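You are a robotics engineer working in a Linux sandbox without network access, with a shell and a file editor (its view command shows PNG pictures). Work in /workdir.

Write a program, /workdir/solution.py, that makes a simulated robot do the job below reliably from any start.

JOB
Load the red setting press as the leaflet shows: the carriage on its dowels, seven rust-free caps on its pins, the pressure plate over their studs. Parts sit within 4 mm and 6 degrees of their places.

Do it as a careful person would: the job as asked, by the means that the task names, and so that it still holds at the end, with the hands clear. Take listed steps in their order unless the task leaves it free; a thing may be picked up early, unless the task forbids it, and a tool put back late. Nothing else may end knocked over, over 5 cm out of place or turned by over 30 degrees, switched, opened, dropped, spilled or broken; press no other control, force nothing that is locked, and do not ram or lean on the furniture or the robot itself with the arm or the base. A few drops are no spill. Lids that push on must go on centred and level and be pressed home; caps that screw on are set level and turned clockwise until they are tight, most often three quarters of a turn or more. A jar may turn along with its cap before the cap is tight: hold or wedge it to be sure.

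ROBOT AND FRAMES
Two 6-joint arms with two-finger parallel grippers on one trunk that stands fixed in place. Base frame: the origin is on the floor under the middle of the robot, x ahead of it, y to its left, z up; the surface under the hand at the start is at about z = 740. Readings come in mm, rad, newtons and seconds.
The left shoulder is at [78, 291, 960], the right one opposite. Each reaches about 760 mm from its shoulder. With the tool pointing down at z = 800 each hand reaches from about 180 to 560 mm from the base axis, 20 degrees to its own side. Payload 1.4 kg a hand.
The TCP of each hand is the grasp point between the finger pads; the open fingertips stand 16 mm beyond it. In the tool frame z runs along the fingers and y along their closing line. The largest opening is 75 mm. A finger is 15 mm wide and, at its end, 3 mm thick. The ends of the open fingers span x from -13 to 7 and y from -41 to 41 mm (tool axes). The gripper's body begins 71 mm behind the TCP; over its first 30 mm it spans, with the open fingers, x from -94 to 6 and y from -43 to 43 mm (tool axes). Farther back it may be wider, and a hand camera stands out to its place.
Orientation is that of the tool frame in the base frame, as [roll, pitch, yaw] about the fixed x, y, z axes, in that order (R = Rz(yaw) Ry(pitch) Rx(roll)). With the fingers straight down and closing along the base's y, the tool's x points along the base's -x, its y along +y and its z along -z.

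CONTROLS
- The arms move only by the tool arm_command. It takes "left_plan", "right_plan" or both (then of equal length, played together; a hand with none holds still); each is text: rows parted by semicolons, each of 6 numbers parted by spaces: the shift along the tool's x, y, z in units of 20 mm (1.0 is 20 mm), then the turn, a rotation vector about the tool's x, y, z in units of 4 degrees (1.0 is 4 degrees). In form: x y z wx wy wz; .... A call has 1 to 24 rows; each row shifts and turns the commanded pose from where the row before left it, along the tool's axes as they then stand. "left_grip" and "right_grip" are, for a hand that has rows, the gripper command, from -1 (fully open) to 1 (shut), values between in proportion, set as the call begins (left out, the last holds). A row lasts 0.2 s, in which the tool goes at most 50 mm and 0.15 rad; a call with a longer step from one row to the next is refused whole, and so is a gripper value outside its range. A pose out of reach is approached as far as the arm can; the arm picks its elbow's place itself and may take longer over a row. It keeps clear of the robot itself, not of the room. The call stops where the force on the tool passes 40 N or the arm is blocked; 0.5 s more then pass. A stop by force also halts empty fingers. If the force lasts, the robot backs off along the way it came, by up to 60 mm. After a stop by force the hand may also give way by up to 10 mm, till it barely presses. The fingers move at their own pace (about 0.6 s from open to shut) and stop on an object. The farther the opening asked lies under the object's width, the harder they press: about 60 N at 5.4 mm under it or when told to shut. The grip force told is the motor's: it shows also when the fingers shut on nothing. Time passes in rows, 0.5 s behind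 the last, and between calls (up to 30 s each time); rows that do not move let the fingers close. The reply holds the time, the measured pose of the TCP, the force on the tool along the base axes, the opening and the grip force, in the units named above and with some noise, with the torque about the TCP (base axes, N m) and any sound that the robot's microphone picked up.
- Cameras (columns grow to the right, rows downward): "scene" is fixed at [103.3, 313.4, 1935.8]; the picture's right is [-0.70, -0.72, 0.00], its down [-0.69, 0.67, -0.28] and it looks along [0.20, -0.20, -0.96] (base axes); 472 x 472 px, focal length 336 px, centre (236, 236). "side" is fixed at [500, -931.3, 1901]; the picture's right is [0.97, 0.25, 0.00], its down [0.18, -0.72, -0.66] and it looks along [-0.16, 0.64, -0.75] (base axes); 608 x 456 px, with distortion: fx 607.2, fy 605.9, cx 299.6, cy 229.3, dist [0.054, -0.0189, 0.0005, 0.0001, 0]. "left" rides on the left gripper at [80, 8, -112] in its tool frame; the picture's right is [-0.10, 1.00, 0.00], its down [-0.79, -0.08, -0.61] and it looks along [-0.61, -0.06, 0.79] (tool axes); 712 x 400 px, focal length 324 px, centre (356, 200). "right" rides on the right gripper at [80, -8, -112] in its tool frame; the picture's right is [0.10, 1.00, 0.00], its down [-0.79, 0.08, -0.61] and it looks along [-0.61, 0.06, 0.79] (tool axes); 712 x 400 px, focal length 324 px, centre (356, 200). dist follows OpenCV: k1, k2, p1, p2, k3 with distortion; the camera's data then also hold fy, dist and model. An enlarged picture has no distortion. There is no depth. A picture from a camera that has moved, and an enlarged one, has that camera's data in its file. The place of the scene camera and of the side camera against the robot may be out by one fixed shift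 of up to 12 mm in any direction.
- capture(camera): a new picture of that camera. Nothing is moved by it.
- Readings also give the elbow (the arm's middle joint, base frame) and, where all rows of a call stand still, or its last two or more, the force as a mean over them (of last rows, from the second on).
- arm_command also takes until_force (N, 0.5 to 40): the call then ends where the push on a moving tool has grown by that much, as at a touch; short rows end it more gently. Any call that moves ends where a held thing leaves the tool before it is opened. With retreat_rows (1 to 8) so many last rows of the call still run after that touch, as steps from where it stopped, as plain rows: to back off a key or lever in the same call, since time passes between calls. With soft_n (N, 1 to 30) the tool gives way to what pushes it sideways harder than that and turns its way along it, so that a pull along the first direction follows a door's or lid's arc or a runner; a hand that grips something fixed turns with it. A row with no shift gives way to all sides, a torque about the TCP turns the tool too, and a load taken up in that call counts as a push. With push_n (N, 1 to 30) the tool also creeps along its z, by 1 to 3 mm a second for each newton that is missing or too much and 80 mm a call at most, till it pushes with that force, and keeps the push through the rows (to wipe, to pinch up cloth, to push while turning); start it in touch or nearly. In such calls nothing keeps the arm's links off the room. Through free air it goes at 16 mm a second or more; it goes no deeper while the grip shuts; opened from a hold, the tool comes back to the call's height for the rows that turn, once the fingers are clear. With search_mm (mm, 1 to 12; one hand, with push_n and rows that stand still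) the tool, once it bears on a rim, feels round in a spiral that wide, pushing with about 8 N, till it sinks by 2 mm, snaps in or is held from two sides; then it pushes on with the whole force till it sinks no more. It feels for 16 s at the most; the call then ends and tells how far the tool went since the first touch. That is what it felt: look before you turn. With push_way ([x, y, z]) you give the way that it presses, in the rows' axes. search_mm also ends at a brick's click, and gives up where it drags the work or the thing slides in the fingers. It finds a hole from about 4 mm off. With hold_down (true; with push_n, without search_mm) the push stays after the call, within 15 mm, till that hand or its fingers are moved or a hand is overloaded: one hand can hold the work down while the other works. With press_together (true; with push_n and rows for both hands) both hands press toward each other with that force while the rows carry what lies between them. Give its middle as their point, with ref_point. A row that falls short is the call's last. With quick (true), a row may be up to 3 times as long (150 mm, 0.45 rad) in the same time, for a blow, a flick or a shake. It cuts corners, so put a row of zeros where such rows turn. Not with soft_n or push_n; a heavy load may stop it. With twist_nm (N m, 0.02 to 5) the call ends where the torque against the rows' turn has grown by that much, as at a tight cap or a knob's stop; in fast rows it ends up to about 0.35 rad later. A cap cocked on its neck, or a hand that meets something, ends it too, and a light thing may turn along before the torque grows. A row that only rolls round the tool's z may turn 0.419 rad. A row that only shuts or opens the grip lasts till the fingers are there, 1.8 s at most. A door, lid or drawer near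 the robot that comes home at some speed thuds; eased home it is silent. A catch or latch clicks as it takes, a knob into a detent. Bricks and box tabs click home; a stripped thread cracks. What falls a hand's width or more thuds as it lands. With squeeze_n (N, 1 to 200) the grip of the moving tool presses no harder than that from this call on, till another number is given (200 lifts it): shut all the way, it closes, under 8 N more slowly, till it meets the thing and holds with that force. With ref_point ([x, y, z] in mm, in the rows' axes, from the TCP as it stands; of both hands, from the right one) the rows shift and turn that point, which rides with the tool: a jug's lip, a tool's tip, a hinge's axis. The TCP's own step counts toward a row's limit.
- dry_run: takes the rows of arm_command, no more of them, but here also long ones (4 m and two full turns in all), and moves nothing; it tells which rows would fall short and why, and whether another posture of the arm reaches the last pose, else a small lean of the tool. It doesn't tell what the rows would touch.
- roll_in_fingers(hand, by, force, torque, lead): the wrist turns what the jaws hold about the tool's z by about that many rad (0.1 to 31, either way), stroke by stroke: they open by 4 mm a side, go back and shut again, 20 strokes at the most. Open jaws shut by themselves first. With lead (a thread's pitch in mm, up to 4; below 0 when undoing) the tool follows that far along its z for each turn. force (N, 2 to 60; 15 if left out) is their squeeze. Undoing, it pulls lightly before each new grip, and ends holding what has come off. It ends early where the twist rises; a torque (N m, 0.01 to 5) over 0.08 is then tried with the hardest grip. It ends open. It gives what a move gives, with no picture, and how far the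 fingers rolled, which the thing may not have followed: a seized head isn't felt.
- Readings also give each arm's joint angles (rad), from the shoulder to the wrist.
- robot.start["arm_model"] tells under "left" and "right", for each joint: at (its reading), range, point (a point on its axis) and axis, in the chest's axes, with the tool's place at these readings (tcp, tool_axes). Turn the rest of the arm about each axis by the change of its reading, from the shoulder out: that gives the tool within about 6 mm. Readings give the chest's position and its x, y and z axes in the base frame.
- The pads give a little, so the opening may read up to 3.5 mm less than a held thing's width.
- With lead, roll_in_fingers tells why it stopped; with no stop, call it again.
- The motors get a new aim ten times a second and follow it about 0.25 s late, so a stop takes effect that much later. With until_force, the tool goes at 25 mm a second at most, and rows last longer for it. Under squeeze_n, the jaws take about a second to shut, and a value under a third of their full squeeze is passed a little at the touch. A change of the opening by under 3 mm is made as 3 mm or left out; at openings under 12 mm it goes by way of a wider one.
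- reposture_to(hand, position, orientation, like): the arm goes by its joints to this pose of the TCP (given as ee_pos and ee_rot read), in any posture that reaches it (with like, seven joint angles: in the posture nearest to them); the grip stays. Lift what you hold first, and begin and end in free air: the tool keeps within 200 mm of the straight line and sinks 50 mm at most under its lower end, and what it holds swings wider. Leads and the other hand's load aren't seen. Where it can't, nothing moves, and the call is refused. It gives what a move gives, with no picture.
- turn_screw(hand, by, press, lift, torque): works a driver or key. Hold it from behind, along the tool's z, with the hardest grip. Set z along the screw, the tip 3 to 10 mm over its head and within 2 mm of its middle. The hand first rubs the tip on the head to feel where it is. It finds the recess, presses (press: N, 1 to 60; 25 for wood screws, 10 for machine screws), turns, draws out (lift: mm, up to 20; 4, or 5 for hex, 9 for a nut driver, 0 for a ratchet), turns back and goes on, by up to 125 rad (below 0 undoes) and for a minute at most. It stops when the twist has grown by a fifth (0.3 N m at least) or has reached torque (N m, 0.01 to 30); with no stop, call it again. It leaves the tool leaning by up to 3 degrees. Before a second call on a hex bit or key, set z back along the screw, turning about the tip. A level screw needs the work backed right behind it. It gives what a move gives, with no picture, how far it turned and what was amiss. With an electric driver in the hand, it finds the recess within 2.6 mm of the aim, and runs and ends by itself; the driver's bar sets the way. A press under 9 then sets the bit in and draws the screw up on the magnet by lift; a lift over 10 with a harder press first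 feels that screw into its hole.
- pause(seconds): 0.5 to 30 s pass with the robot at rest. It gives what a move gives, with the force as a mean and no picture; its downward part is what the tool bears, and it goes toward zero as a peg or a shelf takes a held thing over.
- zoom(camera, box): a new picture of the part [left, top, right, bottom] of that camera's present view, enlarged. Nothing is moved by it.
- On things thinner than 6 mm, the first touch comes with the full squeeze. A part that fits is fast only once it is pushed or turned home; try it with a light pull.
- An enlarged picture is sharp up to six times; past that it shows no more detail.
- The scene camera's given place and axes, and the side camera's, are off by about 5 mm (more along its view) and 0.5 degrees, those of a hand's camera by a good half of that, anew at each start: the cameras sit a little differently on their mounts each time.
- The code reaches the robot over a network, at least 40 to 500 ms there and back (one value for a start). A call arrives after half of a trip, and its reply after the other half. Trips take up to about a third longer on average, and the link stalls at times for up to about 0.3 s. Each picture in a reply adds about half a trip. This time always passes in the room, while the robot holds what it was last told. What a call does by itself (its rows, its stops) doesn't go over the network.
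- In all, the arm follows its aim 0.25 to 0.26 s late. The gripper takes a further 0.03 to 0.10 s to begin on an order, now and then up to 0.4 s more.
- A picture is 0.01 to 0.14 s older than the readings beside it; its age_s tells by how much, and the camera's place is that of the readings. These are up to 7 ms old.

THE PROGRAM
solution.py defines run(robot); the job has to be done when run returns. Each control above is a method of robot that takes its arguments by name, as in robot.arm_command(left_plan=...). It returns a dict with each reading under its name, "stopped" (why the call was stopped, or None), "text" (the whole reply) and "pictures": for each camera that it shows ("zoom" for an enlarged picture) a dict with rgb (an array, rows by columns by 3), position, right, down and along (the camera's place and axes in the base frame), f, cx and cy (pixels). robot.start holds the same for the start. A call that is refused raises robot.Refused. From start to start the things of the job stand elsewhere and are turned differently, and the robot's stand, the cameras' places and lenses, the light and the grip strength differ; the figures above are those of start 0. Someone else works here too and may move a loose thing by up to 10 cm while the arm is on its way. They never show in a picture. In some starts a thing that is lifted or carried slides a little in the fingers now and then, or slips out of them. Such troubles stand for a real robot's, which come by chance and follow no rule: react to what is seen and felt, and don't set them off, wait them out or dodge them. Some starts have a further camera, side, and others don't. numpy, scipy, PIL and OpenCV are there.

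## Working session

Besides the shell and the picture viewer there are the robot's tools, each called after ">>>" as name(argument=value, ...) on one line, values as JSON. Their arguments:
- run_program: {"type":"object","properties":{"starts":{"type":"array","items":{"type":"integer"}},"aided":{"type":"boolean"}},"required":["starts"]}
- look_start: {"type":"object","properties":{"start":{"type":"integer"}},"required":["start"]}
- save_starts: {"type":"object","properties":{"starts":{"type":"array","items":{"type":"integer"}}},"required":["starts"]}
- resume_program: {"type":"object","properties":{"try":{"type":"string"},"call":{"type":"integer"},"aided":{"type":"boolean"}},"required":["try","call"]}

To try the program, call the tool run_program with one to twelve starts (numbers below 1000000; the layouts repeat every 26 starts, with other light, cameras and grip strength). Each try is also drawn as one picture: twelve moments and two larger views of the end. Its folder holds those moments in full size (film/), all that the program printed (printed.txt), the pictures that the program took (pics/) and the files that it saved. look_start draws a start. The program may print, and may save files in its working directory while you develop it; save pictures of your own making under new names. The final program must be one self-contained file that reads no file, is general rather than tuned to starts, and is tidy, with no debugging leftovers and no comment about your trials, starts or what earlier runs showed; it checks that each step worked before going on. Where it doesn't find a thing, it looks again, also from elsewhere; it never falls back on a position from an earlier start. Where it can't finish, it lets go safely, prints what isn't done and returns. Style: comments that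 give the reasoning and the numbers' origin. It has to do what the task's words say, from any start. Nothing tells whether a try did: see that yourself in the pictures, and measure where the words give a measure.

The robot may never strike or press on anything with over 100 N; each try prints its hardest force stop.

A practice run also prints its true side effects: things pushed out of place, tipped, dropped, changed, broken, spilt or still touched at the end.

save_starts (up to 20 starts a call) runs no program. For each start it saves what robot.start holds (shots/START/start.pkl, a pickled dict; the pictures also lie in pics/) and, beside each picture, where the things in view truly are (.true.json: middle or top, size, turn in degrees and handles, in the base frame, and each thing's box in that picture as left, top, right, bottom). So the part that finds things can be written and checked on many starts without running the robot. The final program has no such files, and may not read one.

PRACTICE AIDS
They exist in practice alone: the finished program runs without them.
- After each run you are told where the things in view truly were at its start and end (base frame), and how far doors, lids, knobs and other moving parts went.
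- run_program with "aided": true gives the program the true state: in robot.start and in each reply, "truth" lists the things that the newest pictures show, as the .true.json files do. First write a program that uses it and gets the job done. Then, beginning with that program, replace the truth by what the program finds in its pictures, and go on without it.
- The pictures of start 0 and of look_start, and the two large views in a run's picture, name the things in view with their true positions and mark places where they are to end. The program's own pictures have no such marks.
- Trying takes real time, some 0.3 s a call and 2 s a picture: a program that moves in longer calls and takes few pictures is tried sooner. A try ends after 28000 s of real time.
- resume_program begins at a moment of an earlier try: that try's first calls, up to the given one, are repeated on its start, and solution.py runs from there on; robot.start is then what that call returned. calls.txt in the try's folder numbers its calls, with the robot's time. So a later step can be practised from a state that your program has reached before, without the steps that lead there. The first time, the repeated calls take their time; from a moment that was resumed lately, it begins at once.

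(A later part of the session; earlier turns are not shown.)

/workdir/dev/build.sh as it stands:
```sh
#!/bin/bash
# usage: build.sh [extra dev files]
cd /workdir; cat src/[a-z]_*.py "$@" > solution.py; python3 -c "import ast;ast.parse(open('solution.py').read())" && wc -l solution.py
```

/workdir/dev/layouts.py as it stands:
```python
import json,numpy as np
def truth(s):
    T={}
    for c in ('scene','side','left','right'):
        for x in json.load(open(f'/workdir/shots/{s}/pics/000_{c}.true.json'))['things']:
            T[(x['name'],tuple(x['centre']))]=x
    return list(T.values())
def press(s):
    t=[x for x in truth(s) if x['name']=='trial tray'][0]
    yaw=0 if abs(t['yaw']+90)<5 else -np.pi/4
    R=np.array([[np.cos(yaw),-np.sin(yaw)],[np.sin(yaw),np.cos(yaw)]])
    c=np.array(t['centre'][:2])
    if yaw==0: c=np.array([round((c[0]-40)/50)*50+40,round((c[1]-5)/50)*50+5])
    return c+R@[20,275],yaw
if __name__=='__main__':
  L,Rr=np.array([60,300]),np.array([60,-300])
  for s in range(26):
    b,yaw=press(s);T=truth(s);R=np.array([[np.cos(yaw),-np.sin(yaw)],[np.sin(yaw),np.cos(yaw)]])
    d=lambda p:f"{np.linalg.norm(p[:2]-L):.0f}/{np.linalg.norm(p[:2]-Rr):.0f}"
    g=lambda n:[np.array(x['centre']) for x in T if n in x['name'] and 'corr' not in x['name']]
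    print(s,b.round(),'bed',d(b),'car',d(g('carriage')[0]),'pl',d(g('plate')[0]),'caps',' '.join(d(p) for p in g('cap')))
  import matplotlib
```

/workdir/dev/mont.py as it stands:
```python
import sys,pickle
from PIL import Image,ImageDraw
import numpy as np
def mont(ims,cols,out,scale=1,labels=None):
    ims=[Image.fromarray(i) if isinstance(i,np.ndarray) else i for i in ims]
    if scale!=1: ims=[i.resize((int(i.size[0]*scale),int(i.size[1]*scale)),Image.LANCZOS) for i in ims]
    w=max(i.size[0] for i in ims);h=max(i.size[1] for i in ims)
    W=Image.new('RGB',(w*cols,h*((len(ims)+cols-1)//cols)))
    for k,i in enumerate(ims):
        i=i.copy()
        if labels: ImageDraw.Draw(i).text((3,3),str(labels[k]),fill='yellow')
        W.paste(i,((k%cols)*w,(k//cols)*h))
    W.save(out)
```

```bash
cd /workdir && cat dev/x_debug.py dev/s.sh dev/env.py dev/pics.py
```

```text
# ---- debug layer
import pickle,time,traceback,sys
np.set_printoptions(precision=1,suppress=True,linewidth=200)
LOG=open('log.txt','w');DBG=dict(ba=[],n=0,calls=0,truth=None,clock=0,pics=[])
def log(*a): print(f"[{DBG['calls']}]",*a,file=LOG,flush=True)
def nm(t): return (t.colour() or t.kind)[:5]+str(int(t.index[0])//6)
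def _wrap(cls,name,before=None,after=None):
    f=getattr(cls,name)
    def g(self,*a,**k):
        if before: before(self,*a,**k)
        r=f(self,*a,**k)
        if after: after(self,r,*a,**k)
        return r
    setattr(cls,name,g)
_fit=fit;FITS=[]
def fit(picture,shape,X,spread,blockers):
    o=_fit(picture,shape,X,spread,blockers);FITS.append((shape,o,X));return o
def _obs(self,r,picture):
    seen=r;missed=[t for t in DBG["before"] if t not in self.things];DBG['n']+=1
    cam=picture.camera.arm.hand if picture.camera.arm else 'fixed'
    bad=[(o,sh) for sh,o,X in FITS if o and not any(t.shape is sh and np.linalg.norm((k.X-X)[:3,3])<25 for t,k in seen.items())]
    if cam!='fixed' or missed:
        log(f"  pic{DBG['n']} {cam}",' '.join(f"{nm(t)}:{o.score:.2f}/{o.share:.1f}/{o.surprise:.0f}" for t,o in seen.items()),'| no:',' '.join(f"{[k for k,v in SHAPES.items() if v is sh][0][:3]}:{o.score:.2f}/{o.share:.1f}/{o.surprise:.0f}" for o,sh in bad),'MISSED' if missed else '',*map(nm,missed))
    DBG['pics'].append((DBG['n'],cam,cv2.imencode('.jpg',picture.rgb[...,::-1],[1,93])[1],[o.u.astype(np.float32) for o in seen.values()],[o.u.astype(np.float32) for o,_ in bad]))
    DBG.setdefault('ba',[]).append((DBG['n'],picture.f,picture.centre,picture.camera.world(),[(t.kind,t.colour(),bool(t.arm),t.seated,o.X,o.score) for t,o in seen.items()],[(a.hand,a.tool(),a.gap) for a in self.arms],[(t.kind,t.world()) for t in self.things]))
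_wrap(World,'observe',lambda s,*a:(FITS.clear(),DBG.update(before=list(s.things))),_obs)
def rel(w,t): X=inv(w.press.world())@t.world(); return f"{X[:3,3]} yaw {yaw_of(X)/DEG:.1f} lean {lean_of(X)/DEG:.1f}"
_wrap(World,'discover',None,lambda s,r,*a,**k:[log('  found',nm(t),f'{t.score:.2f}',rel(s,t)) for t in r])
def _cmd(self,r,rows,**o):
    if r or any('grip' in k for k in o) or np.abs(self.force).max()>9: log(f"    {self.hand} rows {len(rows)} {o} F {self.force} gap {self.gap}",r or '')
_wrap(Arm,'command',None,_cmd)
def _go(self,r,T,*a,**k):
    d=offset(self.tool(),T)
    if r or np.linalg.norm(d[:2])>1.2*k.get('within',1): log('    go left',d[:3],d[3:]/DEG,'F',self.force)
_wrap(Arm,'go',None,_go)
def tru(t):
    if not DBG['truth']: return ''
    x=min(DBG['truth'],key=lambda x:np.linalg.norm(t.middle()-x['centre']));return f"TRUE {x['name'][:6]} {x['centre']} y{x['yaw']} t{x['tilt']}"
def hd(T): return f"tilt {math.degrees(math.atan2(-T[2,0],-T[2,2])):.0f} head {math.degrees(math.atan2(-T[0,1],T[1,1])):.0f}"
def _plan(s,r,t,seat,*a): log('plan',nm(t),rel(s.world,t),f'cost {r[0]:.1f}',r[1].hand,hd(t.world()@r[2]),'direct' if r[3] is seat else f'relay {r[3].T[:2,3]}')
_wrap(Job,'plan',None,_plan)
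def _cl(s,r,a):
    d=offset(DBG['held'],a.load.T)
    if np.linalg.norm(d[:3]+np.cross(d[3:],PINCH-a.load.T[:3,3]))>1.5 or np.linalg.norm(d[3:])>2*DEG: log('  SLID',nm(a.load),d[:3]+np.cross(d[3:],PINCH-a.load.T[:3,3]),d[3:]/DEG,'gap',a.gap)
_wrap(Job,'check_load',lambda s,a:DBG.update(held=a.load.T),_cl)
_wrap(Job,'take',lambda s,a,t,*x:log('take',nm(t)))
_wrap(Job,'draw_near',lambda s,t:log('DRAW',nm(t)))
_wrap(Job,'lower',None,lambda s,r,*a:r or log('CAUGHT'))
def _sd(s,a,seat,*x): DBG['t']=a.load;log('set_down',nm(a.load))
def _sd2(s,r,a,seat,*x):
    X=inv(seat.world())@DBG['t'].world();log('  set',X[:3,3],f"yaw {yaw_of(X)/DEG:.1f} lean {lean_of(X)/DEG:.1f}",hd(a.tool()))
_wrap(Job,'set_down',_sd,_sd2)
_wrap(Scout,'inspect',None,lambda s,r,a,t,*x:log('inspected',nm(t),r,rel(s.world,t),tru(t)))
_ti=Trouble.__init__
def state(w): return dict(things=[(t.kind,t.T,t.arm and t.arm.hand,t.seated,t.votes,t.score) for t in w.things],arms=[(a.q,a.error,a.gap,a.camera.T) for a in w.arms],cams={k:c.T for k,c in w.cameras.items()},way=DBG.get('way'))
_fw=find_way
def find_way(arm,room,balls,A,B,*a,**k): DBG['way']=(arm.hand,balls,A,B);return _fw(arm,room,balls,A,B,*a,**k)
_wrap(World,'__init__',lambda s,*a:DBG.update(w=s))
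def _t(self,*a): log('TROUBLE',*a);pickle.dump(state(DBG['w']),open(f"state{DBG['calls']}.pkl",'wb'));_ti(self,*a)
Trouble.__init__=_t
_run=run
class Spy:
    def __init__(s,r): s.r=r;s.start=r.start;s.Refused=r.Refused
    def __getattr__(s,n):
        f=getattr(s.r,n)
        def g(**k):
            DBG['calls']+=1;r=f(**k)
            if n=='arm_command' and 'sound' in r['text'].lower(): log('    SOUND',[l for l in r['text'].split('\n') if 'sound' in l.lower()])
            if 'truth' in r and r['truth']: DBG['truth']=r['truth']
            return r
        return g
def run(robot):
    t=time.time()
    try: _run(Spy(robot))
    except Exception: tb=traceback.format_exc();log(tb);print(tb[-400:])
    pickle.dump(DBG['pics'],open('pics.pkl','wb'));pickle.dump(DBG['ba'],open('ba.pkl','wb'));import resource;print('MB',resource.getrusage(0).ru_maxrss//1024,'real',round(time.time()-t),'cpu',round(time.process_time()))
#!/bin/bash
# brief log of the latest run of a start
d=$(ls -d /workdir/runs/*_start$1 | tail -1); grep -v '^  \|^Trace' $d/log.txt | grep "${2:-SLID\|DRAW\|CAUGHT\|MISSED\|TROUBLE\|  set \|SOUND\|relay\|go left\|rows.*[a-z]$}" | cut -c1-${3:-200}
import sys,pickle,glob,time,json
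for f in sorted(glob.glob('/workdir/src/[a-z]_*.py'))+['/workdir/dev/mont.py','/workdir/dev/layouts.py']:
    exec(compile(open(f).read().split("if __name__")[0],f,'exec'))
np.set_printoptions(precision=2,suppress=True,linewidth=170)
def draw(pic,outlines,scale=1):
    im=cv2.resize(pic.rgb,None,fx=scale,fy=scale,interpolation=cv2.INTER_CUBIC)
    for o in outlines:
        if o is None: continue
        for p in o.u: cv2.circle(im,(int((p[0]*scale-.5)*16),int((p[1]*scale-.5)*16)),11,(0,255,0),-1,cv2.LINE_AA,4)
    return im

def load_state(f):
    st=pickle.load(open(f,'rb'))
    class R: start=pickle.load(open('/workdir/shots/0/start.pkl','rb'))
    j=Job(R);w=j.world;arms={a.hand:a for a in w.arms}
    for a,(q,e,g,c) in zip(w.arms,st['arms']): a.q,a.error,a.gap,a.camera.T=q,e,g,c
    for k,T,h,se,v,sc in st['things']:
        t=Thing(w.belief,k,T);t.seated,t.votes,t.score=se,v,sc;w.things.append(t)
        if h: t.arm=arms[h];arms[h].load=t
        if k=='press': w.press=t
    return j,st

class Cam:
    def __init__(s,C): s.C=C;s.arm=None
    def world(s): return s.C
def run_dir(s): return sorted(glob.glob(f'/workdir/runs/*_start{s}'))[-1] if '_' not in str(s) else '/workdir/runs/'+s
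def load_run(s):
    d=run_dir(s);return {p[0]:p for p in pickle.load(open(d+'/pics.pkl','rb'))},{b[0]:b for b in pickle.load(open(d+'/ba.pkl','rb'))}
def get_pic(P,B,n):
    return Picture(dict(rgb=cv2.imdecode(P[n][2],1)[...,::-1],f=B[n][1],cx=B[n][2][0],cy=B[n][2][1]),Cam(B[n][3]))
def crop(pic,u,S=470,step=2):
    c=(u.min(0)+u.max(0))/2;h=np.ptp(u,axis=0).max()/2+8;s=S/(2*h)
    M=np.array([[s,0,S/2-s*(c[0]-.5)-.5],[0,s,S/2-s*(c[1]-.5)-.5]]);im=cv2.warpAffine(pic.rgb,M,(S,S),flags=cv2.INTER_CUBIC)
    im=(255*(im/255)**.7).astype(np.uint8)
    for p in ((u-c)*s+S/2-.5)[::step]: cv2.circle(im,(int(p[0]*16),int(p[1]*16)),16,(255,0,0),-1,cv2.LINE_AA,4)
    return im
import sys,pickle,glob,cv2,numpy as np
exec(open('/workdir/dev/mont.py').read())
d=sorted(glob.glob(f'/workdir/runs/*_start{sys.argv[1]}'))[-1] if '_' not in sys.argv[1] else '/workdir/runs/'+sys.argv[1]
P={p[0]:p for p in pickle.load(open(d+'/pics.pkl','rb'))};ims=[];raw='raw' in sys.argv
ns=[int(a) for a in sys.argv[2:] if a.isdigit()]
for n in ns:
    _,cam,j,good,bad=P[n];im=cv2.imdecode(j,1)[...,::-1].copy()
    for us,c in(() if raw else((good,(0,255,0)),(bad,(255,0,255)))):
        for u in us:
            for p in u[::2]: cv2.circle(im,(int((p[0]-.5)*16),int((p[1]-.5)*16)),10,c,-1,cv2.LINE_AA,4)
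    ims.append(im)
mont(ims,min(2,len(ims)),'/tmp/a.png',1,ns)
```

```bash
cd /workdir && dev/build.sh dev/x_debug.py && ls runs | tail -20; ls start0/pics; free -m
```

```text
1808 solution.py
011_start121
011_start124
011_start127
012_start104
013_start104
014_start104
015_start104
015_start105
016_start130
016_start132
016_start134
016_start135
016_start138
016_start139
016_start140
016_start141
016_start142
016_start143
016_start145
016_start146
000_left.json
000_left.png
000_right.json
000_right.png
000_scene.json
000_scene.png
000_side.json
000_side.png
               total        used        free      shared  buff/cache   available
Mem:            3984         360        3537          13         310        3624
Swap:              0           0           0
```

View /workdir/start0/pics/000_side.png

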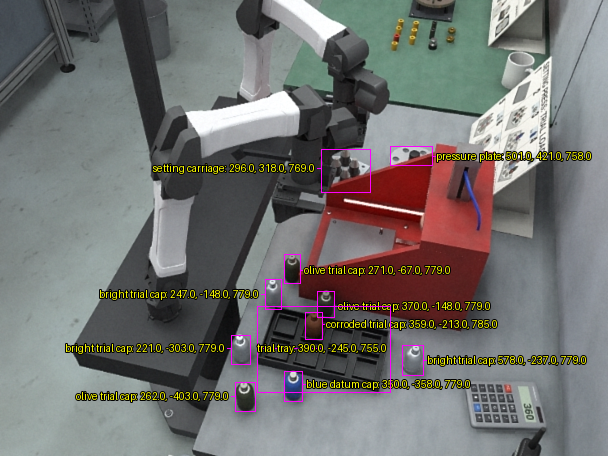

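>>> run_program(starts=[159,161,166,172,173], aided=true)

```text
start 159: the program ran to its end; ended at 302 s after 142 calls; force stops 0; side effects: none; picture: runs/017_start159/film.png
truly, at the start (base frame, mm): setting carriage middle [360.0, 410.0, 769.0], turned 74.0 degrees; blue datum cap middle [650.0, -140.0, 779.0], turned -9.0 degrees; olive trial cap middle [309.0, -156.0, 779.0], turned -113.0 degrees; bright trial cap middle [441.0, -145.0, 779.0], turned 172.0 degrees; olive trial cap middle [608.0, -293.0, 779.0], turned -47.0 degrees; bright trial cap middle [278.0, -222.0, 779.0], turned 97.0 degrees; olive trial cap middle [430.0, -357.0, 779.0], turned -170.0 degrees; bright trial cap middle [654.0, -207.0, 779.0], turned 60.0 degrees; pressure plate middle [557.0, 330.0, 758.0], turned -62.0 degrees; corroded trial cap middle [408.0, -213.0, 785.0], turned -90.0 degrees; trial tray middle [440.0, -245.0, 755.0], turned -90.0 degrees; laundry crate middle [450.0, -695.0, 775.0], turned -90.0 degrees
truly, at the end (base frame, mm): setting carriage middle [455.0, 30.0, 803.0], turned -90.0 degrees; blue datum cap middle [623.0, -190.0, 758.0], turned -34.0 degrees; olive trial cap middle [309.0, -156.0, 779.0], turned -113.0 degrees; bright trial cap middle [441.0, -145.0, 779.0], turned 172.0 degrees; olive trial cap middle [608.0, -293.0, 779.0], turned -47.0 degrees; bright trial cap middle [278.0, -222.0, 779.0], turned 97.0 degrees; olive trial cap middle [430.0, -357.0, 779.0], turned -170.0 degrees; bright trial cap middle [655.0, -207.0, 779.0], turned 59.0 degrees; pressure plate middle [557.0, 330.0, 758.0], turned -62.0 degrees
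Stopped: there is no hold for the cap. Not in place: the blue cap of pin 0, the olive cap of pin 1, the olive cap of pin 5, the olive cap of pin 3, the bright cap of pin 6, the bright cap of pin 2, the bright cap of pin 4, the pressure plate.
MB 315 real 280 cpu 102

start 161: the program ran to its end; ended at 654 s after 347 calls; force stops 0; side effects: none; picture: runs/017_start161/film.png
truly, at the start (base frame, mm): setting carriage middle [296.0, 558.0, 769.0], turned -11.0 degrees; blue datum cap middle [478.0, 151.0, 779.0], turned 124.0 degrees; olive trial cap middle [279.0, 419.0, 779.0], turned -164.0 degrees; bright trial cap middle [235.0, 211.0, 779.0], turned 28.0 degrees; olive trial cap middle [636.0, 117.0, 779.0], turned 53.0 degrees; bright trial cap middle [505.0, -67.0, 779.0], turned -14.0 degrees; olive trial cap middle [369.0, -111.0, 779.0], turned -159.0 degrees; bright trial cap middle [602.0, 45.0, 779.0], turned -177.0 degrees; pressure plate middle [481.0, 669.0, 758.0], turned -15.0 degrees; laundry crate middle [400.0, -395.0, 775.0], turned -90.0 degrees; corroded trial cap middle [358.0, 87.0, 785.0], turned -90.0 degrees; trial tray middle [390.0, 55.0, 755.0], turned -90.0 degrees; two-way radio middle [790.0, -120.0, 832.0], turned -105.0 degrees
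truly, at the end (base frame, mm): setting carriage middle [406.0, 330.0, 803.0], turned -90.0 degrees; olive trial cap middle [404.0, 279.0, 826.0], turned -54.0 degrees; bright trial cap middle [361.0, 306.0, 826.0], turned -52.0 degrees; olive trial cap middle [362.0, 356.0, 826.0], turned -18.0 degrees; bright trial cap middle [449.0, 306.0, 826.0], turned 75.0 degrees; olive trial cap middle [448.0, 355.0, 826.0], turned -68.0 degrees; bright trial cap middle [405.0, 379.0, 826.0], turned 161.0 degrees; pressure plate middle [405.0, 329.0, 867.0], turned -90.0 degrees
The press is loaded.
MB 292 real 420 cpu 93

start 166: the program ran to its end; ended at 847 s after 451 calls; force stops 1, the hardest at 53 N; side effects: none; picture: runs/017_start166/film.png
truly, at the start (base frame, mm): setting carriage middle [319.0, 540.0, 769.0], turned -82.0 degrees; blue datum cap middle [235.0, 68.0, 779.0], turned -113.0 degrees; olive trial cap middle [387.0, 54.0, 779.0], turned 170.0 degrees; bright trial cap middle [265.0, 213.0, 779.0], turned 108.0 degrees; olive trial cap middle [484.0, -208.0, 779.0], turned -93.0 degrees; bright trial cap middle [406.0, -170.0, 779.0], turned -37.0 degrees; olive trial cap middle [327.0, -193.0, 779.0], turned 66.0 degrees; bright trial cap middle [551.0, 58.0, 779.0], turned 75.0 degrees; pressure plate middle [500.0, 530.0, 758.0], turned 92.0 degrees; corroded trial cap middle [358.0, -13.0, 785.0], turned -90.0 degrees; trial tray middle [390.0, -45.0, 755.0], turned -90.0 degrees
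truly, at the end (base frame, mm): setting carriage middle [405.0, 230.0, 803.0], turned -90.0 degrees; blue datum cap middle [405.0, 229.0, 826.0], turned 57.0 degrees; olive trial cap middle [363.0, 254.0, 826.0], turned 140.0 degrees; bright trial cap middle [406.0, 279.0, 826.0], turned 170.0 degrees; olive trial cap middle [406.0, 179.0, 826.0], turned 0.0 degrees; bright trial cap middle [448.0, 205.0, 826.0], turned 55.0 degrees; olive trial cap middle [448.0, 255.0, 826.0], turned 167.0 degrees; bright trial cap middle [363.0, 204.0, 826.0], turned 55.0 degrees; pressure plate middle [406.0, 229.0, 867.0], turned 90.0 degrees
The press is loaded.
MB 324 real 524 cpu 129

start 172: the program ran to its end; ended at 796 s after 407 calls; force stops 0; side effects: none; picture: runs/017_start172/film.png
truly, at the start (base frame, mm): setting carriage middle [409.0, 284.0, 769.0], turned 121.0 degrees; blue datum cap middle [717.0, -200.0, 779.0], turned 13.0 degrees; olive trial cap middle [353.0, -4.0, 779.0], turned 59.0 degrees; bright trial cap middle [395.0, -277.0, 785.0], turned -90.0 degrees; olive trial cap middle [634.0, -152.0, 779.0], turned 133.0 degrees; bright trial cap middle [377.0, -103.0, 779.0], turned 154.0 degrees; olive trial cap middle [443.0, -408.0, 779.0], turned 23.0 degrees; bright trial cap middle [479.0, -347.0, 779.0], turned -176.0 degrees; pressure plate middle [616.0, 296.0, 758.0], turned 2.0 degrees; corroded trial cap middle [458.0, -214.0, 785.0], turned -90.0 degrees; trial tray middle [490.0, -245.0, 755.0], turned -90.0 degrees; laundry crate middle [500.0, -695.0, 775.0], turned -90.0 degrees
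truly, at the end (base frame, mm): setting carriage middle [505.0, 30.0, 803.0], turned -90.0 degrees; blue datum cap middle [504.0, 29.0, 826.0], turned 16.0 degrees; olive trial cap middle [547.0, 55.0, 826.0], turned 30.0 degrees; bright trial cap middle [462.0, 4.0, 826.0], turned -119.0 degrees; olive trial cap middle [461.0, 54.0, 826.0], turned 84.0 degrees; bright trial cap middle [547.0, 4.0, 826.0], turned 135.0 degrees; olive trial cap middle [505.0, -20.0, 826.0], turned 14.0 degrees; bright trial cap middle [504.0, 78.0, 826.0], turned 175.0 degrees; pressure plate middle [505.0, 29.0, 867.0], turned -29.0 degrees
The press is loaded.
MB 323 real 533 cpu 166

start 173: the program ran to its end; ended at 1288 s after 732 calls; force stops 0; side effects: none; picture: runs/017_start173/film.png
truly, at the start (base frame, mm): setting carriage middle [614.0, 40.0, 769.0], turned 41.0 degrees; blue datum cap middle [333.0, -663.0, 779.0], turned -61.0 degrees; olive trial cap middle [322.0, -123.0, 779.0], turned -28.0 degrees; bright trial cap middle [223.0, -279.0, 779.0], turned -164.0 degrees; olive trial cap middle [462.0, -596.0, 779.0], turned -75.0 degrees; bright trial cap middle [146.0, -515.0, 779.0], turned -179.0 degrees; olive trial cap middle [212.0, -593.0, 779.0], turned -12.0 degrees; bright trial cap middle [60.0, -469.0, 779.0], turned 57.0 degrees; pressure plate middle [737.0, -101.0, 758.0], turned 124.0 degrees; corroded trial cap middle [244.0, -405.0, 785.0], turned -135.0 degrees; trial tray middle [244.0, -449.0, 755.0], turned -135.0 degrees; laundry crate middle [-67.0, -774.0, 775.0], turned -135.0 degrees; two-way radio middle [403.0, -856.0, 832.0], turned -150.0 degrees
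truly, at the end (base frame, mm): setting carriage middle [450.0, -265.0, 803.0], turned -135.0 degrees; blue datum cap middle [448.0, -265.0, 826.0], turned -9.0 degrees; olive trial cap middle [436.0, -217.0, 826.0], turned -113.0 degrees; bright trial cap middle [485.0, -231.0, 826.0], turned -96.0 degrees; olive trial cap middle [496.0, -278.0, 826.0], turned -30.0 degrees; bright trial cap middle [461.0, -312.0, 826.0], turned 147.0 degrees; olive trial cap middle [413.0, -299.0, 826.0], turned -27.0 degrees; bright trial cap middle [402.0, -250.0, 826.0], turned -99.0 degrees; pressure plate middle [448.0, -265.0, 867.0], turned 44.0 degrees; laundry crate middle [-67.0, -774.0, 775.0], turned -135.0 degrees; corroded trial cap middle [244.0, -405.0, 785.0], turned -135.0 degrees; trial tray middle [244.0, -449.0, 755.0], turned -135.0 degrees
The press is loaded.
MB 363 real 762 cpu 268
```

```bash
cd /workdir && for s in 159 161 166 172 173; do echo == $s; dev/s.sh $s | head -40; done; tail -60 runs/017_start159/log.txt | cut -c1-250
```

```text
== 159
[23]   pic17 fixed press12:0.93/0.9/8 tray13:0.96/0.2/3 plate15:0.90/0.2/0 olive16:0.90/0.8/0 brigh17:0.78/0.9/0 rusty18:0.90/0.6/0 brigh19:0.92/0.8/0 olive20:0.85/0.5/0 | no: pre:0.93/0.9/8 car:0.15/
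[77]   set [-0.1  0.2  1.1] yaw -0.0 lean 0.1 tilt 16 head -60
[104]     right rows 9 {} F [ 0.4  0.4 -0.6] gap 0.0 stopped in row 9 (right hand): the held thing left the tool; the commanded pose is now the measured one
[104]     go left [2.2 1.3 4.8] [ 0.4 -1.1  0.3] F [ 0.4  0.4 -0.6]
[104] TROUBLE the hand was stopped (stopped in row 9 (right hand): the held thing left the tool; the commanded pose is now the measured one)
[110] TROUBLE there is no hold for the cap
[112] TROUBLE there is no hold for the cap
[114] TROUBLE there is no hold for the cap
[116] TROUBLE there is no hold for the cap
[118] TROUBLE there is no hold for the cap
[120] TROUBLE there is no hold for the cap
[122] TROUBLE there is no hold for the cap
[124] TROUBLE there is no hold for the cap
[126] TROUBLE there is no hold for the cap
[128] TROUBLE there is no hold for the cap
[130] TROUBLE there is no hold for the cap
[132] TROUBLE there is no hold for the cap
[135] TROUBLE there is no hold for the cap
[137] TROUBLE there is no hold for the cap
[139] TROUBLE there is no hold for the cap
[139] TROUBLE there is no hold for the cap
== 161
[58]     go left [ 0.9 -0.6  0.4] [0.2 0.  0.1] F [ 0.5  0.4 -4.1]
[70]     go left [0.8 0.1 0. ] [-0.  -0.3 -0. ] F [-3.5 -1.1 -2.4]
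[73]   set [-1.3  0.   1.4] yaw -0.1 lean 0.2 tilt 23 head 0
[90]   SLID blue21 [ 1.1  0.1 -1. ] [ 0.2 -1.3 -0.2] gap 13.9
[112]   set [-0.7  0.2 -0.7] yaw -109.8 lean 0.1 tilt 48 head -51
[141]   set [-0.6 -0.  -0.5] yaw 90.3 lean 0.5 tilt 25 head 40
[174]   set [-0.6 -0.4 -0.5] yaw 109.9 lean 0.6 tilt 25 head 50
[209]   set [-0.3  0.  -0.5] yaw -70.1 lean 0.4 tilt 40 head -60
[240]   set [ 0.5 -0.1 -0.1] yaw 89.9 lean 0.7 tilt 34 head 50
[256]   SLID brigh22 [-2.  -0.5  0.5] [ 0.2 -0.7 -0.2] gap 14.3
[275]   set [-0.5  0.   0. ] yaw -19.7 lean 0.5 tilt 39 head -50
[304]   set [-0.8  0.7  0.8] yaw -79.9 lean 0.3 tilt -5 head -100
[343]   set [-0.1 -0.6 -1.1] yaw -60.0 lean 0.2 tilt 31 head -61
== 166
[47] TROUBLE the carriage does not show in the fingers
[53]     left rows 23 {'until_force': 15.0} F [0.9 0.3 0.9] gap 26.9 stopped in row 21 (left hand): the force on the tool changed by as much as was asked; the commanded pose now lies on the row's line
[75]   SLID carri14 [ 4.8  0.2 10.3] [-1.6  1.3 -5. ] gap 26.6
[91]   set [-1.3  0.   1.6] yaw 0.0 lean 0.2 tilt 23 head -5
[124]   set [ 0.6 -0.5 -0.4] yaw 169.9 lean 0.7 tilt 20 head 30
[157]   set [-0.2  0.4 -0.3] yaw 100.0 lean 0.6 tilt 30 head 40
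[172]   pic65 right brigh23:0.86/0.8/22 | no: pre:0.88/0.1/10 cap:0.39/0.4/4 cap:0.23/1.0/7 MISSED olive18
[172] TROUBLE the cap is not where it was
[218]   set [ 1.4 -0.5  0. ] yaw 89.8 lean 0.7 tilt 40 head 51
[237]     left rows 6 {} F [-1.1 -0.9  9.7] gap 23.8 stopped in row 3 (left hand): the force on the tool passed its limit at 53 N (the readings are from after the stop); the commanded pose is now the 
[237]     go left [ 37.4 -26.4 -36. ] [-6.7 -7.7 -0.8] F [-1.1 -0.9  9.7]
[237] TROUBLE the hand was stopped (stopped in row 3 (left hand): the force on the tool passed its limit at 53 N (the readings are from after the stop); the commanded pose is now the measured one)
[295]   set [ 0.8 -0.4 -0.5] yaw -30.1 lean 0.3 tilt 49 head 61
[340]   set [-0.2 -0.1  0. ] yaw 90.1 lean 0.7 tilt 34 head 42
[354]   SLID brigh21 [-6.4  0.2  1.7] [-0.5 -0.3  0.2] gap 13.9
[371]   set [ 0.2 -0.2  0.2] yaw 60.1 lean 0.5 tilt 24 head -58
[394]   SLID brigh23 [-0.1  0.2 -1.8] [-0.5 -1.2  0.6] gap 14.2
[413]   set [ 0.  -1.3 -0.3] yaw -20.1 lean 0.1 tilt 51 head 61
[447]   set [ 0.1  0.1 -1.2] yaw -0.2 lean 0.1 tilt 20 head 32
== 172
[23]   pic17 fixed press12:0.91/0.9/2 tray13:0.92/0.2/2 rusty17:0.90/0.6/0 blue20:0.86/1.0/0 olive21:0.93/1.0/0 brigh22:0.87/0.8/0 | no: car:0.48/0.9/0 MISSED carri14
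[92]   set [0.4 0.  1.7] yaw -0.1 lean 0.1 tilt -7 head -150
[141]   set [-0.4 -1.2 -0.3] yaw -0.1 lean 0.3 tilt 55 head 10
[179]   set [ 1.  -0.6 -0.9] yaw -30.0 lean 0.5 tilt 33 head -29
[211]   set [ 0.5  0.1 -0.4] yaw -9.9 lean 0.6 tilt 30 head 31
[227]   SLID olive23 [ 1.1  0.2 -1. ] [ 0.1 -1.3 -0.1] gap 14.0
[249]   set [-0.6 -0.7 -0.4] yaw -50.0 lean 0.2 tilt 55 head 11
[272]   SLID brigh22 [ 1.1  0.1 -1.9] [-0.2 -1.   0.1] gap 13.8
[292]   set [ 0.2  0.3 -0.1] yaw -19.8 lean 0.3 tilt 35 head -29
[331]   set [ 0.8 -0.3 -0.3] yaw -10.1 lean 0.6 tilt 40 head 41
[364]   set [ 1.3 -0.5  0.1] yaw -30.0 lean 0.5 tilt 25 head 41
[402]   set [ 0.5 -0.1 -1. ] yaw 0.2 lean 0.0 tilt 31 head -49
== 173
[41] plan carri14 [-100.   336.1    1.8] yaw 175.9 lean 0.2 cost 10.9 left tilt 40 head 11 relay [-147.  255.]
[50]   pic38 left press12:0.87/0.2/2 plate15:0.62/0.7/2 | no: car:0.16/1.0/4 MISSED carri14
[50] TROUBLE the carriage is not where it was
[50] plan carri23 [-60.8 276.9   0.4] yaw 172.7 lean 0.0 cost 9.6 right tilt 40 head 8 relay [  78. -525.]
[63] plan carri23 [-60.  276.6   0.5] yaw 172.7 lean 0.1 cost 10.4 right tilt 40 head 8 relay [   3. -525.]
[78] TROUBLE there is no free way
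[86] plan carri23 [-142.8  262.3   -0.5] yaw -165.2 lean 0.3 cost 9.2 right tilt 30 head 30 relay [-102. -510.]
[90]   pic48 right carri23:0.89/0.9/4 plate15:0.93/1.0/2 | no: pre:0.97/0.0/0 cap:0.20/1.0/5 MISSED brigh24
[90] plan carri23 [-142.8  262.2   -0.2] yaw -165.2 lean 0.2 cost 9.1 right tilt 30 head 30 relay [-102. -510.]
[111]   SLID carri23 [2.5 0.  4. ] [-0.3 -0.  -0.5] gap 26.8
[115]     right rows 9 {'until_force': 15.0} F [0.5 1.5 0.9] gap 27.3 stopped in row 4 (right hand): the force on the tool changed by as much as was asked; the commanded pose now lies on the row's lin
[115]     go left [  6.    1.7 -63.1] [ 0.7 -2.2  1. ] F [0.5 1.5 0.9]
[115] CAUGHT
[116] TROUBLE the carriage does not show in the fingers
[126]   pic57 right plate15:0.91/0.8/1 | no: car:0.30/0.8/14 MISSED carri23
[127] plan carri25 [-143.8  262.6    0.1] yaw -151.6 lean 0.0 cost 8.8 left tilt 30 head -76 relay [-147.  255.]
[136] plan carri25 [-145.1  262.9    0.5] yaw -151.9 lean 0.0 cost 8.8 left tilt 30 head -76 relay [-147.  255.]
[157]   pic64 left carri25:0.79/0.7/0 plate15:0.89/0.7/1 | no: cap:0.29/0.8/1 MISSED brigh26
[164]   set [-0.4 -0.8  0.7] yaw -0.1 lean 0.1 tilt 32 head 20
[215]   set [0.6 0.1 0.7] yaw -0.5 lean 0.1 tilt 25 head 87
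[218]   pic78 right press12:0.80/0.4/3 carri25:0.89/0.8/3 | no: cap:0.12/1.0/3 MISSED brigh27
[235]   SLID blue17 [ 2.8 -0.2  0.8] [-0.4 -1.1  0.1] gap 13.8
[251]   set [-0.5 -0.6 -0.4] yaw 99.7 lean 0.4 tilt 24 head 5
[269]   SLID olive18 [-4.4  0.3  0.5] [ 0.5 -0.2 -0.2] gap 14.3
[289]   set [-0.8 -0.1 -0.4] yaw 90.1 lean 0.5 tilt 25 head 5
[325]   set [-0.5 -0.2 -0.9] yaw 29.8 lean 0.3 tilt 19 head -15
[360]   set [ 0.5 -0.4 -0.9] yaw -40.3 lean 0.4 tilt 20 head 15
[375]   SLID brigh22 [-3.4  0.3 -0.1] [ 0.3 -0.3 -0.1] gap 14.3
[398]   set [-0.8 -0.  -0.4] yaw 10.2 lean 0.4 tilt 20 head -5
[411]     go left [-14.   -0.8  -3.2] [-0.2 -0.5 -1.3] F [ 0.8 -0.5  0.2]
[424]     go left [ -7.  -10.4 -19.9] [ 19.7 -12.1 100.8] F [-0.3 -1.   0.1]
[434]     go left [ -7.  -10.4 -19.9] [ 19.7 -12.1 100.8] F [ 0.3 -0.4 -0.3]
[445]     go left [ -6.9 -10.3 -20. ] [ 19.6 -12.1 100.8] F [0.1 0.9 0. ]
[455]     go left [ -6.9 -10.3 -49.3] [ 19.6 -12.1 100.8] F [-0.6 -0.6  0.6]
[466]     go left [ -6.8 -10.3 -49.4] [ 19.6 -12.1 100.8] F [-0.2  0.8 -0.5]
[468] TROUBLE the fingers did not close on the cap as they should
[479]     go left [-13.8   0.4  -3.6] [-0.2 -0.2 -1.2] F [-0.3  0.4  0.4]
[492]     go left [ -8.7  -0.4 -20.1] [-15.1 -17.  -97. ] F [ 0.3  0.4 -0.1]
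[502]     go left [ -8.8  -0.2 -20.1] [-15.2 -17.  -96.6] F [ 0.5  0.9 -0.1]
[513]     go left [ -8.7  -0.4 -20.3] [-15.2 -16.9 -96.7] F [0.  0.  0.5]
[116]   pic66 right olive16:0.93/0.9/1 brigh17:0.71/0.5/0 blue25:0.73/0.9/0 | no: pre:0.96/0.1/5 
[116] inspected blue25 True [ 190.7 -189.3   18.3] yaw 53.0 lean 90.0 TRUE blue d [623.0, -190.0, 758.0] y-34.0 t90
[116] plan blue25 [ 190.7 -189.3   18.3] yaw 53.0 lean 90.0 cost inf left tilt -135 head -125 direct
[116] TROUBLE there is no hold for the cap
[116] plan blue25 [ 190.7 -189.3   18.3] yaw 53.0 lean 90.0 cost inf left tilt -135 head -125 direct
[118]   pic67 right olive16:0.95/0.9/0 brigh17:0.73/0.5/0 blue25:0.70/0.9/0 | no: pre:0.98/0.1/2 
[118] inspected blue25 True [ 190.7 -189.3   18.2] yaw 54.9 lean 90.0 TRUE blue d [623.0, -190.0, 758.0] y-34.0 t90
[118] plan blue25 [ 190.7 -189.3   18.2] yaw 54.9 lean 90.0 cost inf left tilt -135 head -125 direct
[118] TROUBLE there is no hold for the cap
[118] plan blue25 [ 190.7 -189.3   18.2] yaw 54.9 lean 90.0 cost inf left tilt -135 head -125 direct
[120]   pic68 right olive16:0.94/0.9/1 brigh17:0.70/0.6/0 blue25:0.71/0.9/0 | no: pre:0.98/0.1/0 
[120] inspected blue25 True [ 190.7 -189.3   18.2] yaw 55.1 lean 90.0 TRUE blue d [623.0, -190.0, 758.0] y-34.0 t90
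[120] plan blue25 [ 190.7 -189.3   18.2] yaw 55.1 lean 90.0 cost inf left tilt -135 head -125 direct
[120] TROUBLE there is no hold for the cap
[120] plan blue25 [ 190.7 -189.3   18.2] yaw 55.1 lean 90.0 cost inf left tilt -135 head -125 direct
[122]   pic69 right olive16:0.94/0.9/1 brigh17:0.73/0.6/0 blue25:0.70/0.9/0 | no: pre:0.98/0.1/1 
[122] inspected blue25 True [ 190.7 -189.3   18.2] yaw 55.1 lean 90.0 TRUE blue d [623.0, -190.0, 758.0] y-34.0 t90
[122] plan blue25 [ 190.7 -189.3   18.2] yaw 55.1 lean 90.0 cost inf left tilt -135 head -125 direct
[122] TROUBLE there is no hold for the cap
[122] plan blue25 [ 190.7 -189.3   18.2] yaw 55.1 lean 90.0 cost inf left tilt -135 head -125 direct
[124]   pic70 right olive16:0.94/0.9/1 brigh17:0.65/0.5/0 blue25:0.75/0.9/0 | no: pre:0.97/0.1/6 
[124] inspected blue25 True [ 190.7 -189.3   18.2] yaw 55.2 lean 90.0 TRUE blue d [623.0, -190.0, 758.0] y-34.0 t90
[124] plan blue25 [ 190.7 -189.3   18.2] yaw 55.2 lean 90.0 cost inf left tilt -135 head -125 direct
[124] TROUBLE there is no hold for the cap
[124] plan blue25 [ 190.7 -189.3   18.2] yaw 55.2 lean 90.0 cost inf left tilt -135 head -125 direct
[126]   pic71 right olive16:0.94/0.9/0 brigh17:0.65/0.5/0 blue25:0.73/0.9/0 | no: pre:0.97/0.1/2 
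[126] inspected blue25 True [ 190.7 -189.3   18.2] yaw 55.3 lean 90.0 TRUE blue d [623.0, -190.0, 758.0] y-34.0 t90
[126] plan blue25 [ 190.7 -189.3   18.2] yaw 55.3 lean 90.0 cost inf left tilt -135 head -125 direct
[126] TROUBLE there is no hold for the cap
[126] plan blue25 [ 190.7 -189.3   18.2] yaw 55.3 lean 90.0 cost inf left tilt -135 head -125 direct
[128]   pic72 right olive16:0.93/0.9/0 brigh17:0.71/0.6/0 blue25:0.75/0.9/0 | no: pre:0.98/0.1/0 
[128] inspected blue25 True [ 190.7 -189.3   18.1] yaw 55.3 lean 90.0 TRUE blue d [623.0, -190.0, 758.0] y-34.0 t90
[128] plan blue25 [ 190.7 -189.3   18.1] yaw 55.3 lean 90.0 cost inf left tilt -135 head -125 direct
[128] TROUBLE there is no hold for the cap
[128] plan blue25 [ 190.7 -189.3   18.1] yaw 55.3 lean 90.0 cost inf left tilt -135 head -125 direct
[130]   pic73 right olive16:0.94/1.0/0 brigh17:0.65/0.5/0 blue25:0.72/0.9/0 | no: pre:0.98/0.1/3 
[130] inspected blue25 True [ 190.7 -189.3   18.1] yaw 55.0 lean 90.0 TRUE blue d [623.0, -190.0, 758.0] y-34.0 t90
[130] plan blue25 [ 190.7 -189.3   18.1] yaw 55.0 lean 90.0 cost inf left tilt -135 head -125 direct
[130] TROUBLE there is no hold for the cap
[130] plan blue25 [ 190.7 -189.3   18.1] yaw 55.0 lean 90.0 cost inf left tilt -135 head -125 direct
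[132]   pic74 right olive16:0.94/1.0/0 brigh17:0.75/0.5/0 blue25:0.75/0.9/0 | no: pre:0.98/0.1/4 
[132] inspected blue25 True [ 190.7 -189.3   18.1] yaw 55.0 lean 90.0 TRUE blue d [623.0, -190.0, 758.0] y-34.0 t90
[132] plan blue25 [ 190.7 -189.3   18.1] yaw 55.0 lean 90.0 cost inf left tilt -135 head -125 direct
[132] TROUBLE there is no hold for the cap
[132] plan blue25 [ 190.7 -189.3   18.1] yaw 55.0 lean 90.0 cost inf left tilt -135 head -125 direct
[135]   pic75 right olive16:0.94/0.9/0 brigh17:0.71/0.6/0 blue25:0.73/0.9/0 | no: pre:0.98/0.1/0 
[135] inspected blue25 True [ 190.7 -189.3   18.1] yaw 55.1 lean 90.0 TRUE blue d [623.0, -190.0, 758.0] y-34.0 t90
[135] plan blue25 [ 190.7 -189.3   18.1] yaw 55.1 lean 90.0 cost inf left tilt -135 head -125 direct
[135] TROUBLE there is no hold for the cap
[135] plan blue25 [ 190.7 -189.3   18.1] yaw 55.1 lean 90.0 cost inf left tilt -135 head -125 direct
[137]   pic76 right olive16:0.94/0.9/0 brigh17:0.72/0.5/0 blue25:0.68/0.9/0 | no: pre:0.98/0.1/2 
[137] inspected blue25 True [ 190.7 -189.3   18.1] yaw 55.0 lean 90.0 TRUE blue d [623.0, -190.0, 758.0] y-34.0 t90
[137] plan blue25 [ 190.7 -189.3   18.1] yaw 55.0 lean 90.0 cost inf left tilt -135 head -125 direct
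[137] TROUBLE there is no hold for the cap
[137] plan blue25 [ 190.7 -189.3   18.1] yaw 55.0 lean 90.0 cost inf left tilt -135 head -125 direct
[139]   pic77 right olive16:0.94/0.9/0 brigh17:0.67/0.5/0 blue25:0.71/0.9/0 | no: pre:0.97/0.1/5 
[139] inspected blue25 True [ 190.7 -189.3   18.1] yaw 54.8 lean 90.0 TRUE blue d [623.0, -190.0, 758.0] y-34.0 t90
[139] plan blue25 [ 190.7 -189.3   18.1] yaw 54.8 lean 90.0 cost inf left tilt -135 head -125 direct
[139] TROUBLE there is no hold for the cap
[139] TROUBLE there is no hold for the cap
```

View /workdir/runs/017_start159/film.png

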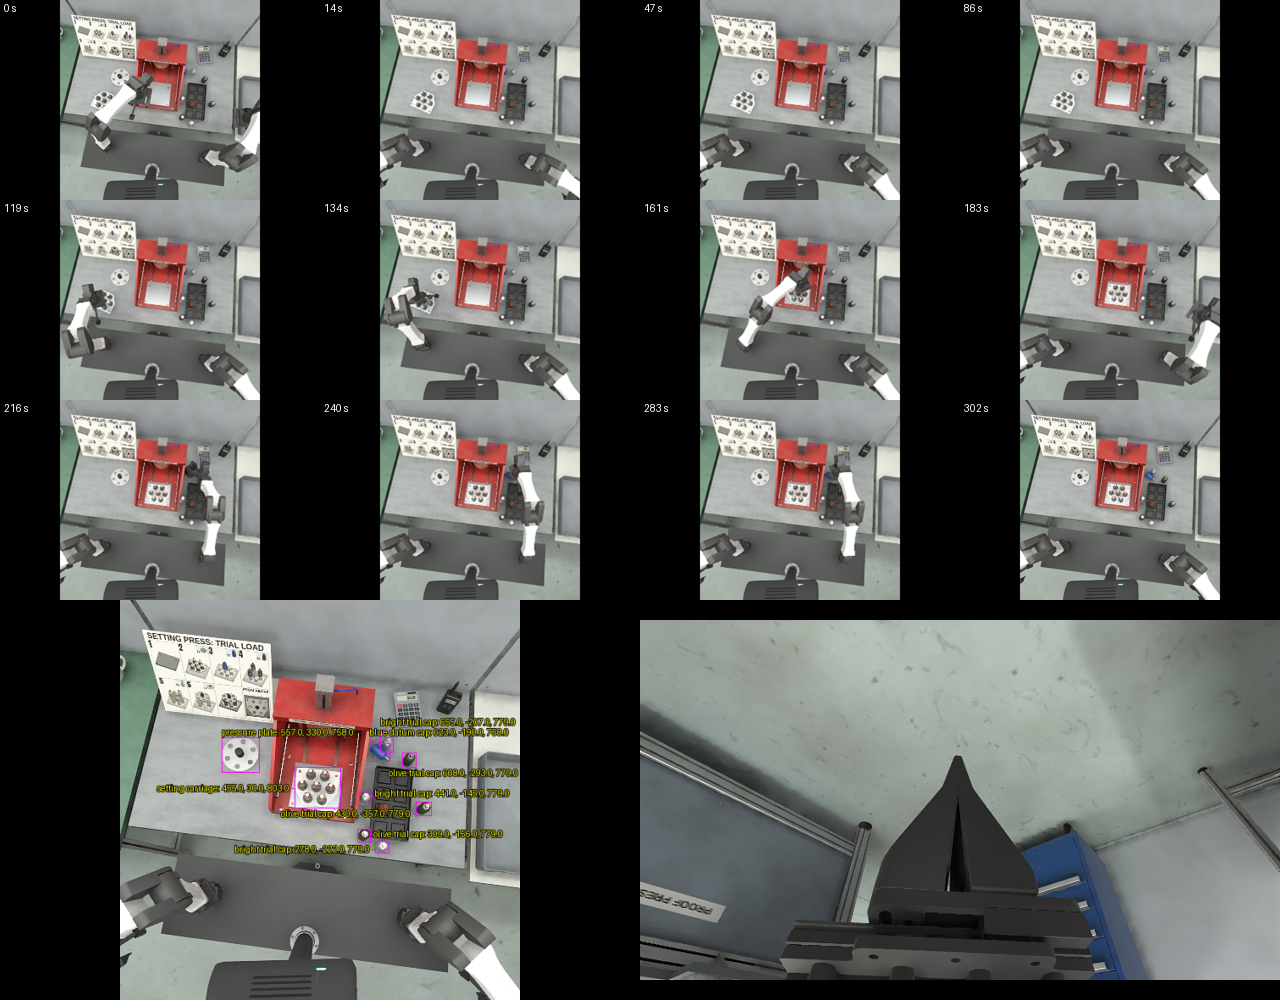

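```bash
cd /workdir && awk -F'[][]' '$2>=36 && $2<=76' runs/017_start166/log.txt | cut -c1-230; echo; awk -F'[][]' '$2>=216 && $2<=262' runs/017_start166/log.txt | cut -c1-230
```

```text
[36]   pic21 left carri14:0.88/0.7/2 plate15:0.93/0.5/0 | no: pre:0.95/0.1/1 
[39]   pic22 left carri14:0.85/0.8/0 plate15:0.91/0.5/0 | no: pre:0.98/0.1/0 
[41]   pic23 left carri14:0.85/0.7/1 plate15:0.89/0.3/0 | no: pre:0.99/0.1/0 
[42]     left rows 5 {'left_grip': 1.0} F [-0.7 -0.4  2.6] gap 26.9 
[44]   pic24 left carri14:0.85/0.7/0 press12:0.88/0.2/2 | no:  
[44] set_down carri14
[47]   pic25 left press12:0.87/0.2/3 | no: car:0.84/0.7/41 
[47] TROUBLE the carriage does not show in the fingers
[52]   pic26 left plate15:0.88/0.2/0 | no: car:0.84/0.7/41 pre:0.98/0.1/0 
[53]     left rows 23 {'until_force': 15.0} F [0.9 0.3 0.9] gap 26.9 stopped in row 21 (left hand): the force on the tool changed by as much as was asked; the commanded pose now lies on the row's line, as far along as the tool got
[54]     left rows 5 {'left_grip': -0.040000000000000036} F [-0.5 -0.3  0.3] gap 38.9 
[55]   pic27 left carri14:0.84/0.7/7 plate15:0.80/0.4/3 | no: pre:0.98/0.1/0 
[56] plan carri14 [-37.2 390.2   3.4] yaw 9.3 lean 1.9 cost 0.8 left tilt 21 head 10 direct
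[59]   pic28 left carri14:0.88/0.9/1 plate15:0.92/0.9/1 | no:  
[59] inspected carri14 True [-36.7 389.9   3.6] yaw 9.3 lean 1.9 TRUE settin [367.0, 618.0, 772.0] y-81.0 t2
[59] plan carri14 [-36.7 389.9   3.6] yaw 9.3 lean 1.9 cost 0.8 left tilt 21 head 10 direct
[59] take carri14
[60]     left rows 5 {'left_grip': -0.040000000000000036} F [1.1 1.4 0.2] gap 38.9 
[62]   pic29 left carri14:0.88/0.7/1 plate15:0.89/0.7/0 | no: pre:0.98/0.1/0 
[64]   pic30 left carri14:0.86/0.8/1 plate15:0.88/0.6/0 | no: pre:0.99/0.1/0 
[66]   pic31 left carri14:0.83/0.7/0 plate15:0.80/0.4/0 | no: pre:0.99/0.1/1 
[68]     left rows 5 {'left_grip': 1.0} F [-0.9  0.1  0.3] gap 26.9 
[71]   pic32 left carri14:0.85/0.7/0 | no: pre:0.98/0.1/1 pla:0.92/0.1/1 
[71] set_down carri14
[75]   pic33 left carri14:0.86/0.7/3 press12:0.87/0.2/2 | no:  
[75]   SLID carri14 [ 4.8  0.2 10.3] [-1.6  1.3 -5. ] gap 26.6

[216]     right rows 5 {'right_grip': 0.36} F [-1.2 -1.   0.4] gap 23.8 
[217]   pic78 right press12:0.71/0.3/12 carri14:0.87/0.4/3 olive16:0.79/0.2/0 blue20:0.84/0.3/0 olive24:0.80/0.8/3 | no:  
[218]   set [ 1.4 -0.5  0. ] yaw 89.8 lean 0.7 tilt 40 head 51
[220]   pic79 right press12:0.89/0.4/8 carri14:0.92/0.5/1 olive16:0.84/0.5/0 blue20:0.89/0.3/0 brigh21:0.91/0.5/0 brigh23:0.74/0.4/8 olive24:0.88/0.8/2 | no:  
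[220] inspected olive24 True [  1.4 -51.   48.3] yaw 89.7 lean 0.8 TRUE olive  [406.0, 179.0, 826.0] y0.0 t0
[220] plan olive22 [ -18.1 -177.9    0.1] yaw -1.3 lean 0.0 cost 1.3 left tilt -0 head -90 direct
[234]   pic80 left press12:0.85/0.2/5 brigh17:0.82/0.6/2 rusty19:0.79/0.7/0 olive22:0.79/1.0/2 brigh23:0.75/0.6/0 | no: car:0.91/0.1/4 
[234] inspected olive22 True [ -18.3 -178.     0. ] yaw -1.3 lean 0.0 TRUE olive  [387.0, 54.0, 779.0] y170.0 t0
[234] plan olive22 [ -18.3 -178.     0. ] yaw -1.3 lean 0.0 cost 1.3 left tilt 5 head -90 direct
[234] take olive22
[235]     left rows 5 {'left_grip': 0.36} F [-1.7  1.9 -1.9] gap 23.8 
[236]     left rows 14 {} F [-2.1 -5.7 27.9] gap 23.5 
[237]     left rows 6 {} F [-1.1 -0.9  9.7] gap 23.8 stopped in row 3 (left hand): the force on the tool passed its limit at 53 N (the readings are from after the stop); the commanded pose is now the measured one
[237]     go left [ 37.4 -26.4 -36. ] [-6.7 -7.7 -0.8] F [-1.1 -0.9  9.7]
[237] TROUBLE the hand was stopped (stopped in row 3 (left hand): the force on the tool passed its limit at 53 N (the readings are from after the stop); the commanded pose is now the measured one)
[237] plan olive22 [ -18.3 -178.     0. ] yaw -1.3 lean 0.0 cost 1.7 right tilt 50 head 90 direct
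[244]   pic81 right press12:0.89/0.4/10 carri14:0.92/0.3/2 rusty19:0.74/0.4/1 brigh21:0.88/1.0/0 olive22:0.81/0.9/0 brigh23:0.80/1.0/1 | no:  
[244] inspected olive22 True [ -18.2 -177.9    0.1] yaw -1.3 lean 0.0 TRUE olive  [387.0, 54.0, 779.0] y170.0 t0
[244] plan olive22 [ -18.2 -177.9    0.1] yaw -1.3 lean 0.0 cost 1.7 right tilt 50 head 90 direct
[244] take olive22
[245]     right rows 5 {'right_grip': 0.36} F [-0.1  0.  -0.7] gap 23.8 
[247]   pic82 right rusty19:0.69/0.3/8 olive22:0.85/0.6/2 brigh23:0.88/0.3/3 | no: pre:0.97/0.1/6 
[251]   pic83 right rusty19:0.70/0.6/4 olive22:0.83/0.6/0 brigh23:0.96/0.2/0 | no:  
[254]     right rows 5 {'right_grip': 1.0} F [1.  0.5 1.7] gap 13.9 
[257]   pic84 right olive22:0.84/0.6/2 press12:0.95/0.4/5 brigh21:0.87/0.6/0 | no:  
[257] set_down olive22
[260]   pic85 right olive22:0.86/0.6/1 press12:0.90/0.2/14 olive16:0.87/0.4/1 | no:  
[262]   pic86 right olive22:0.88/0.6/0 press12:0.91/0.2/1 olive16:0.90/0.3/0 | no:  
```

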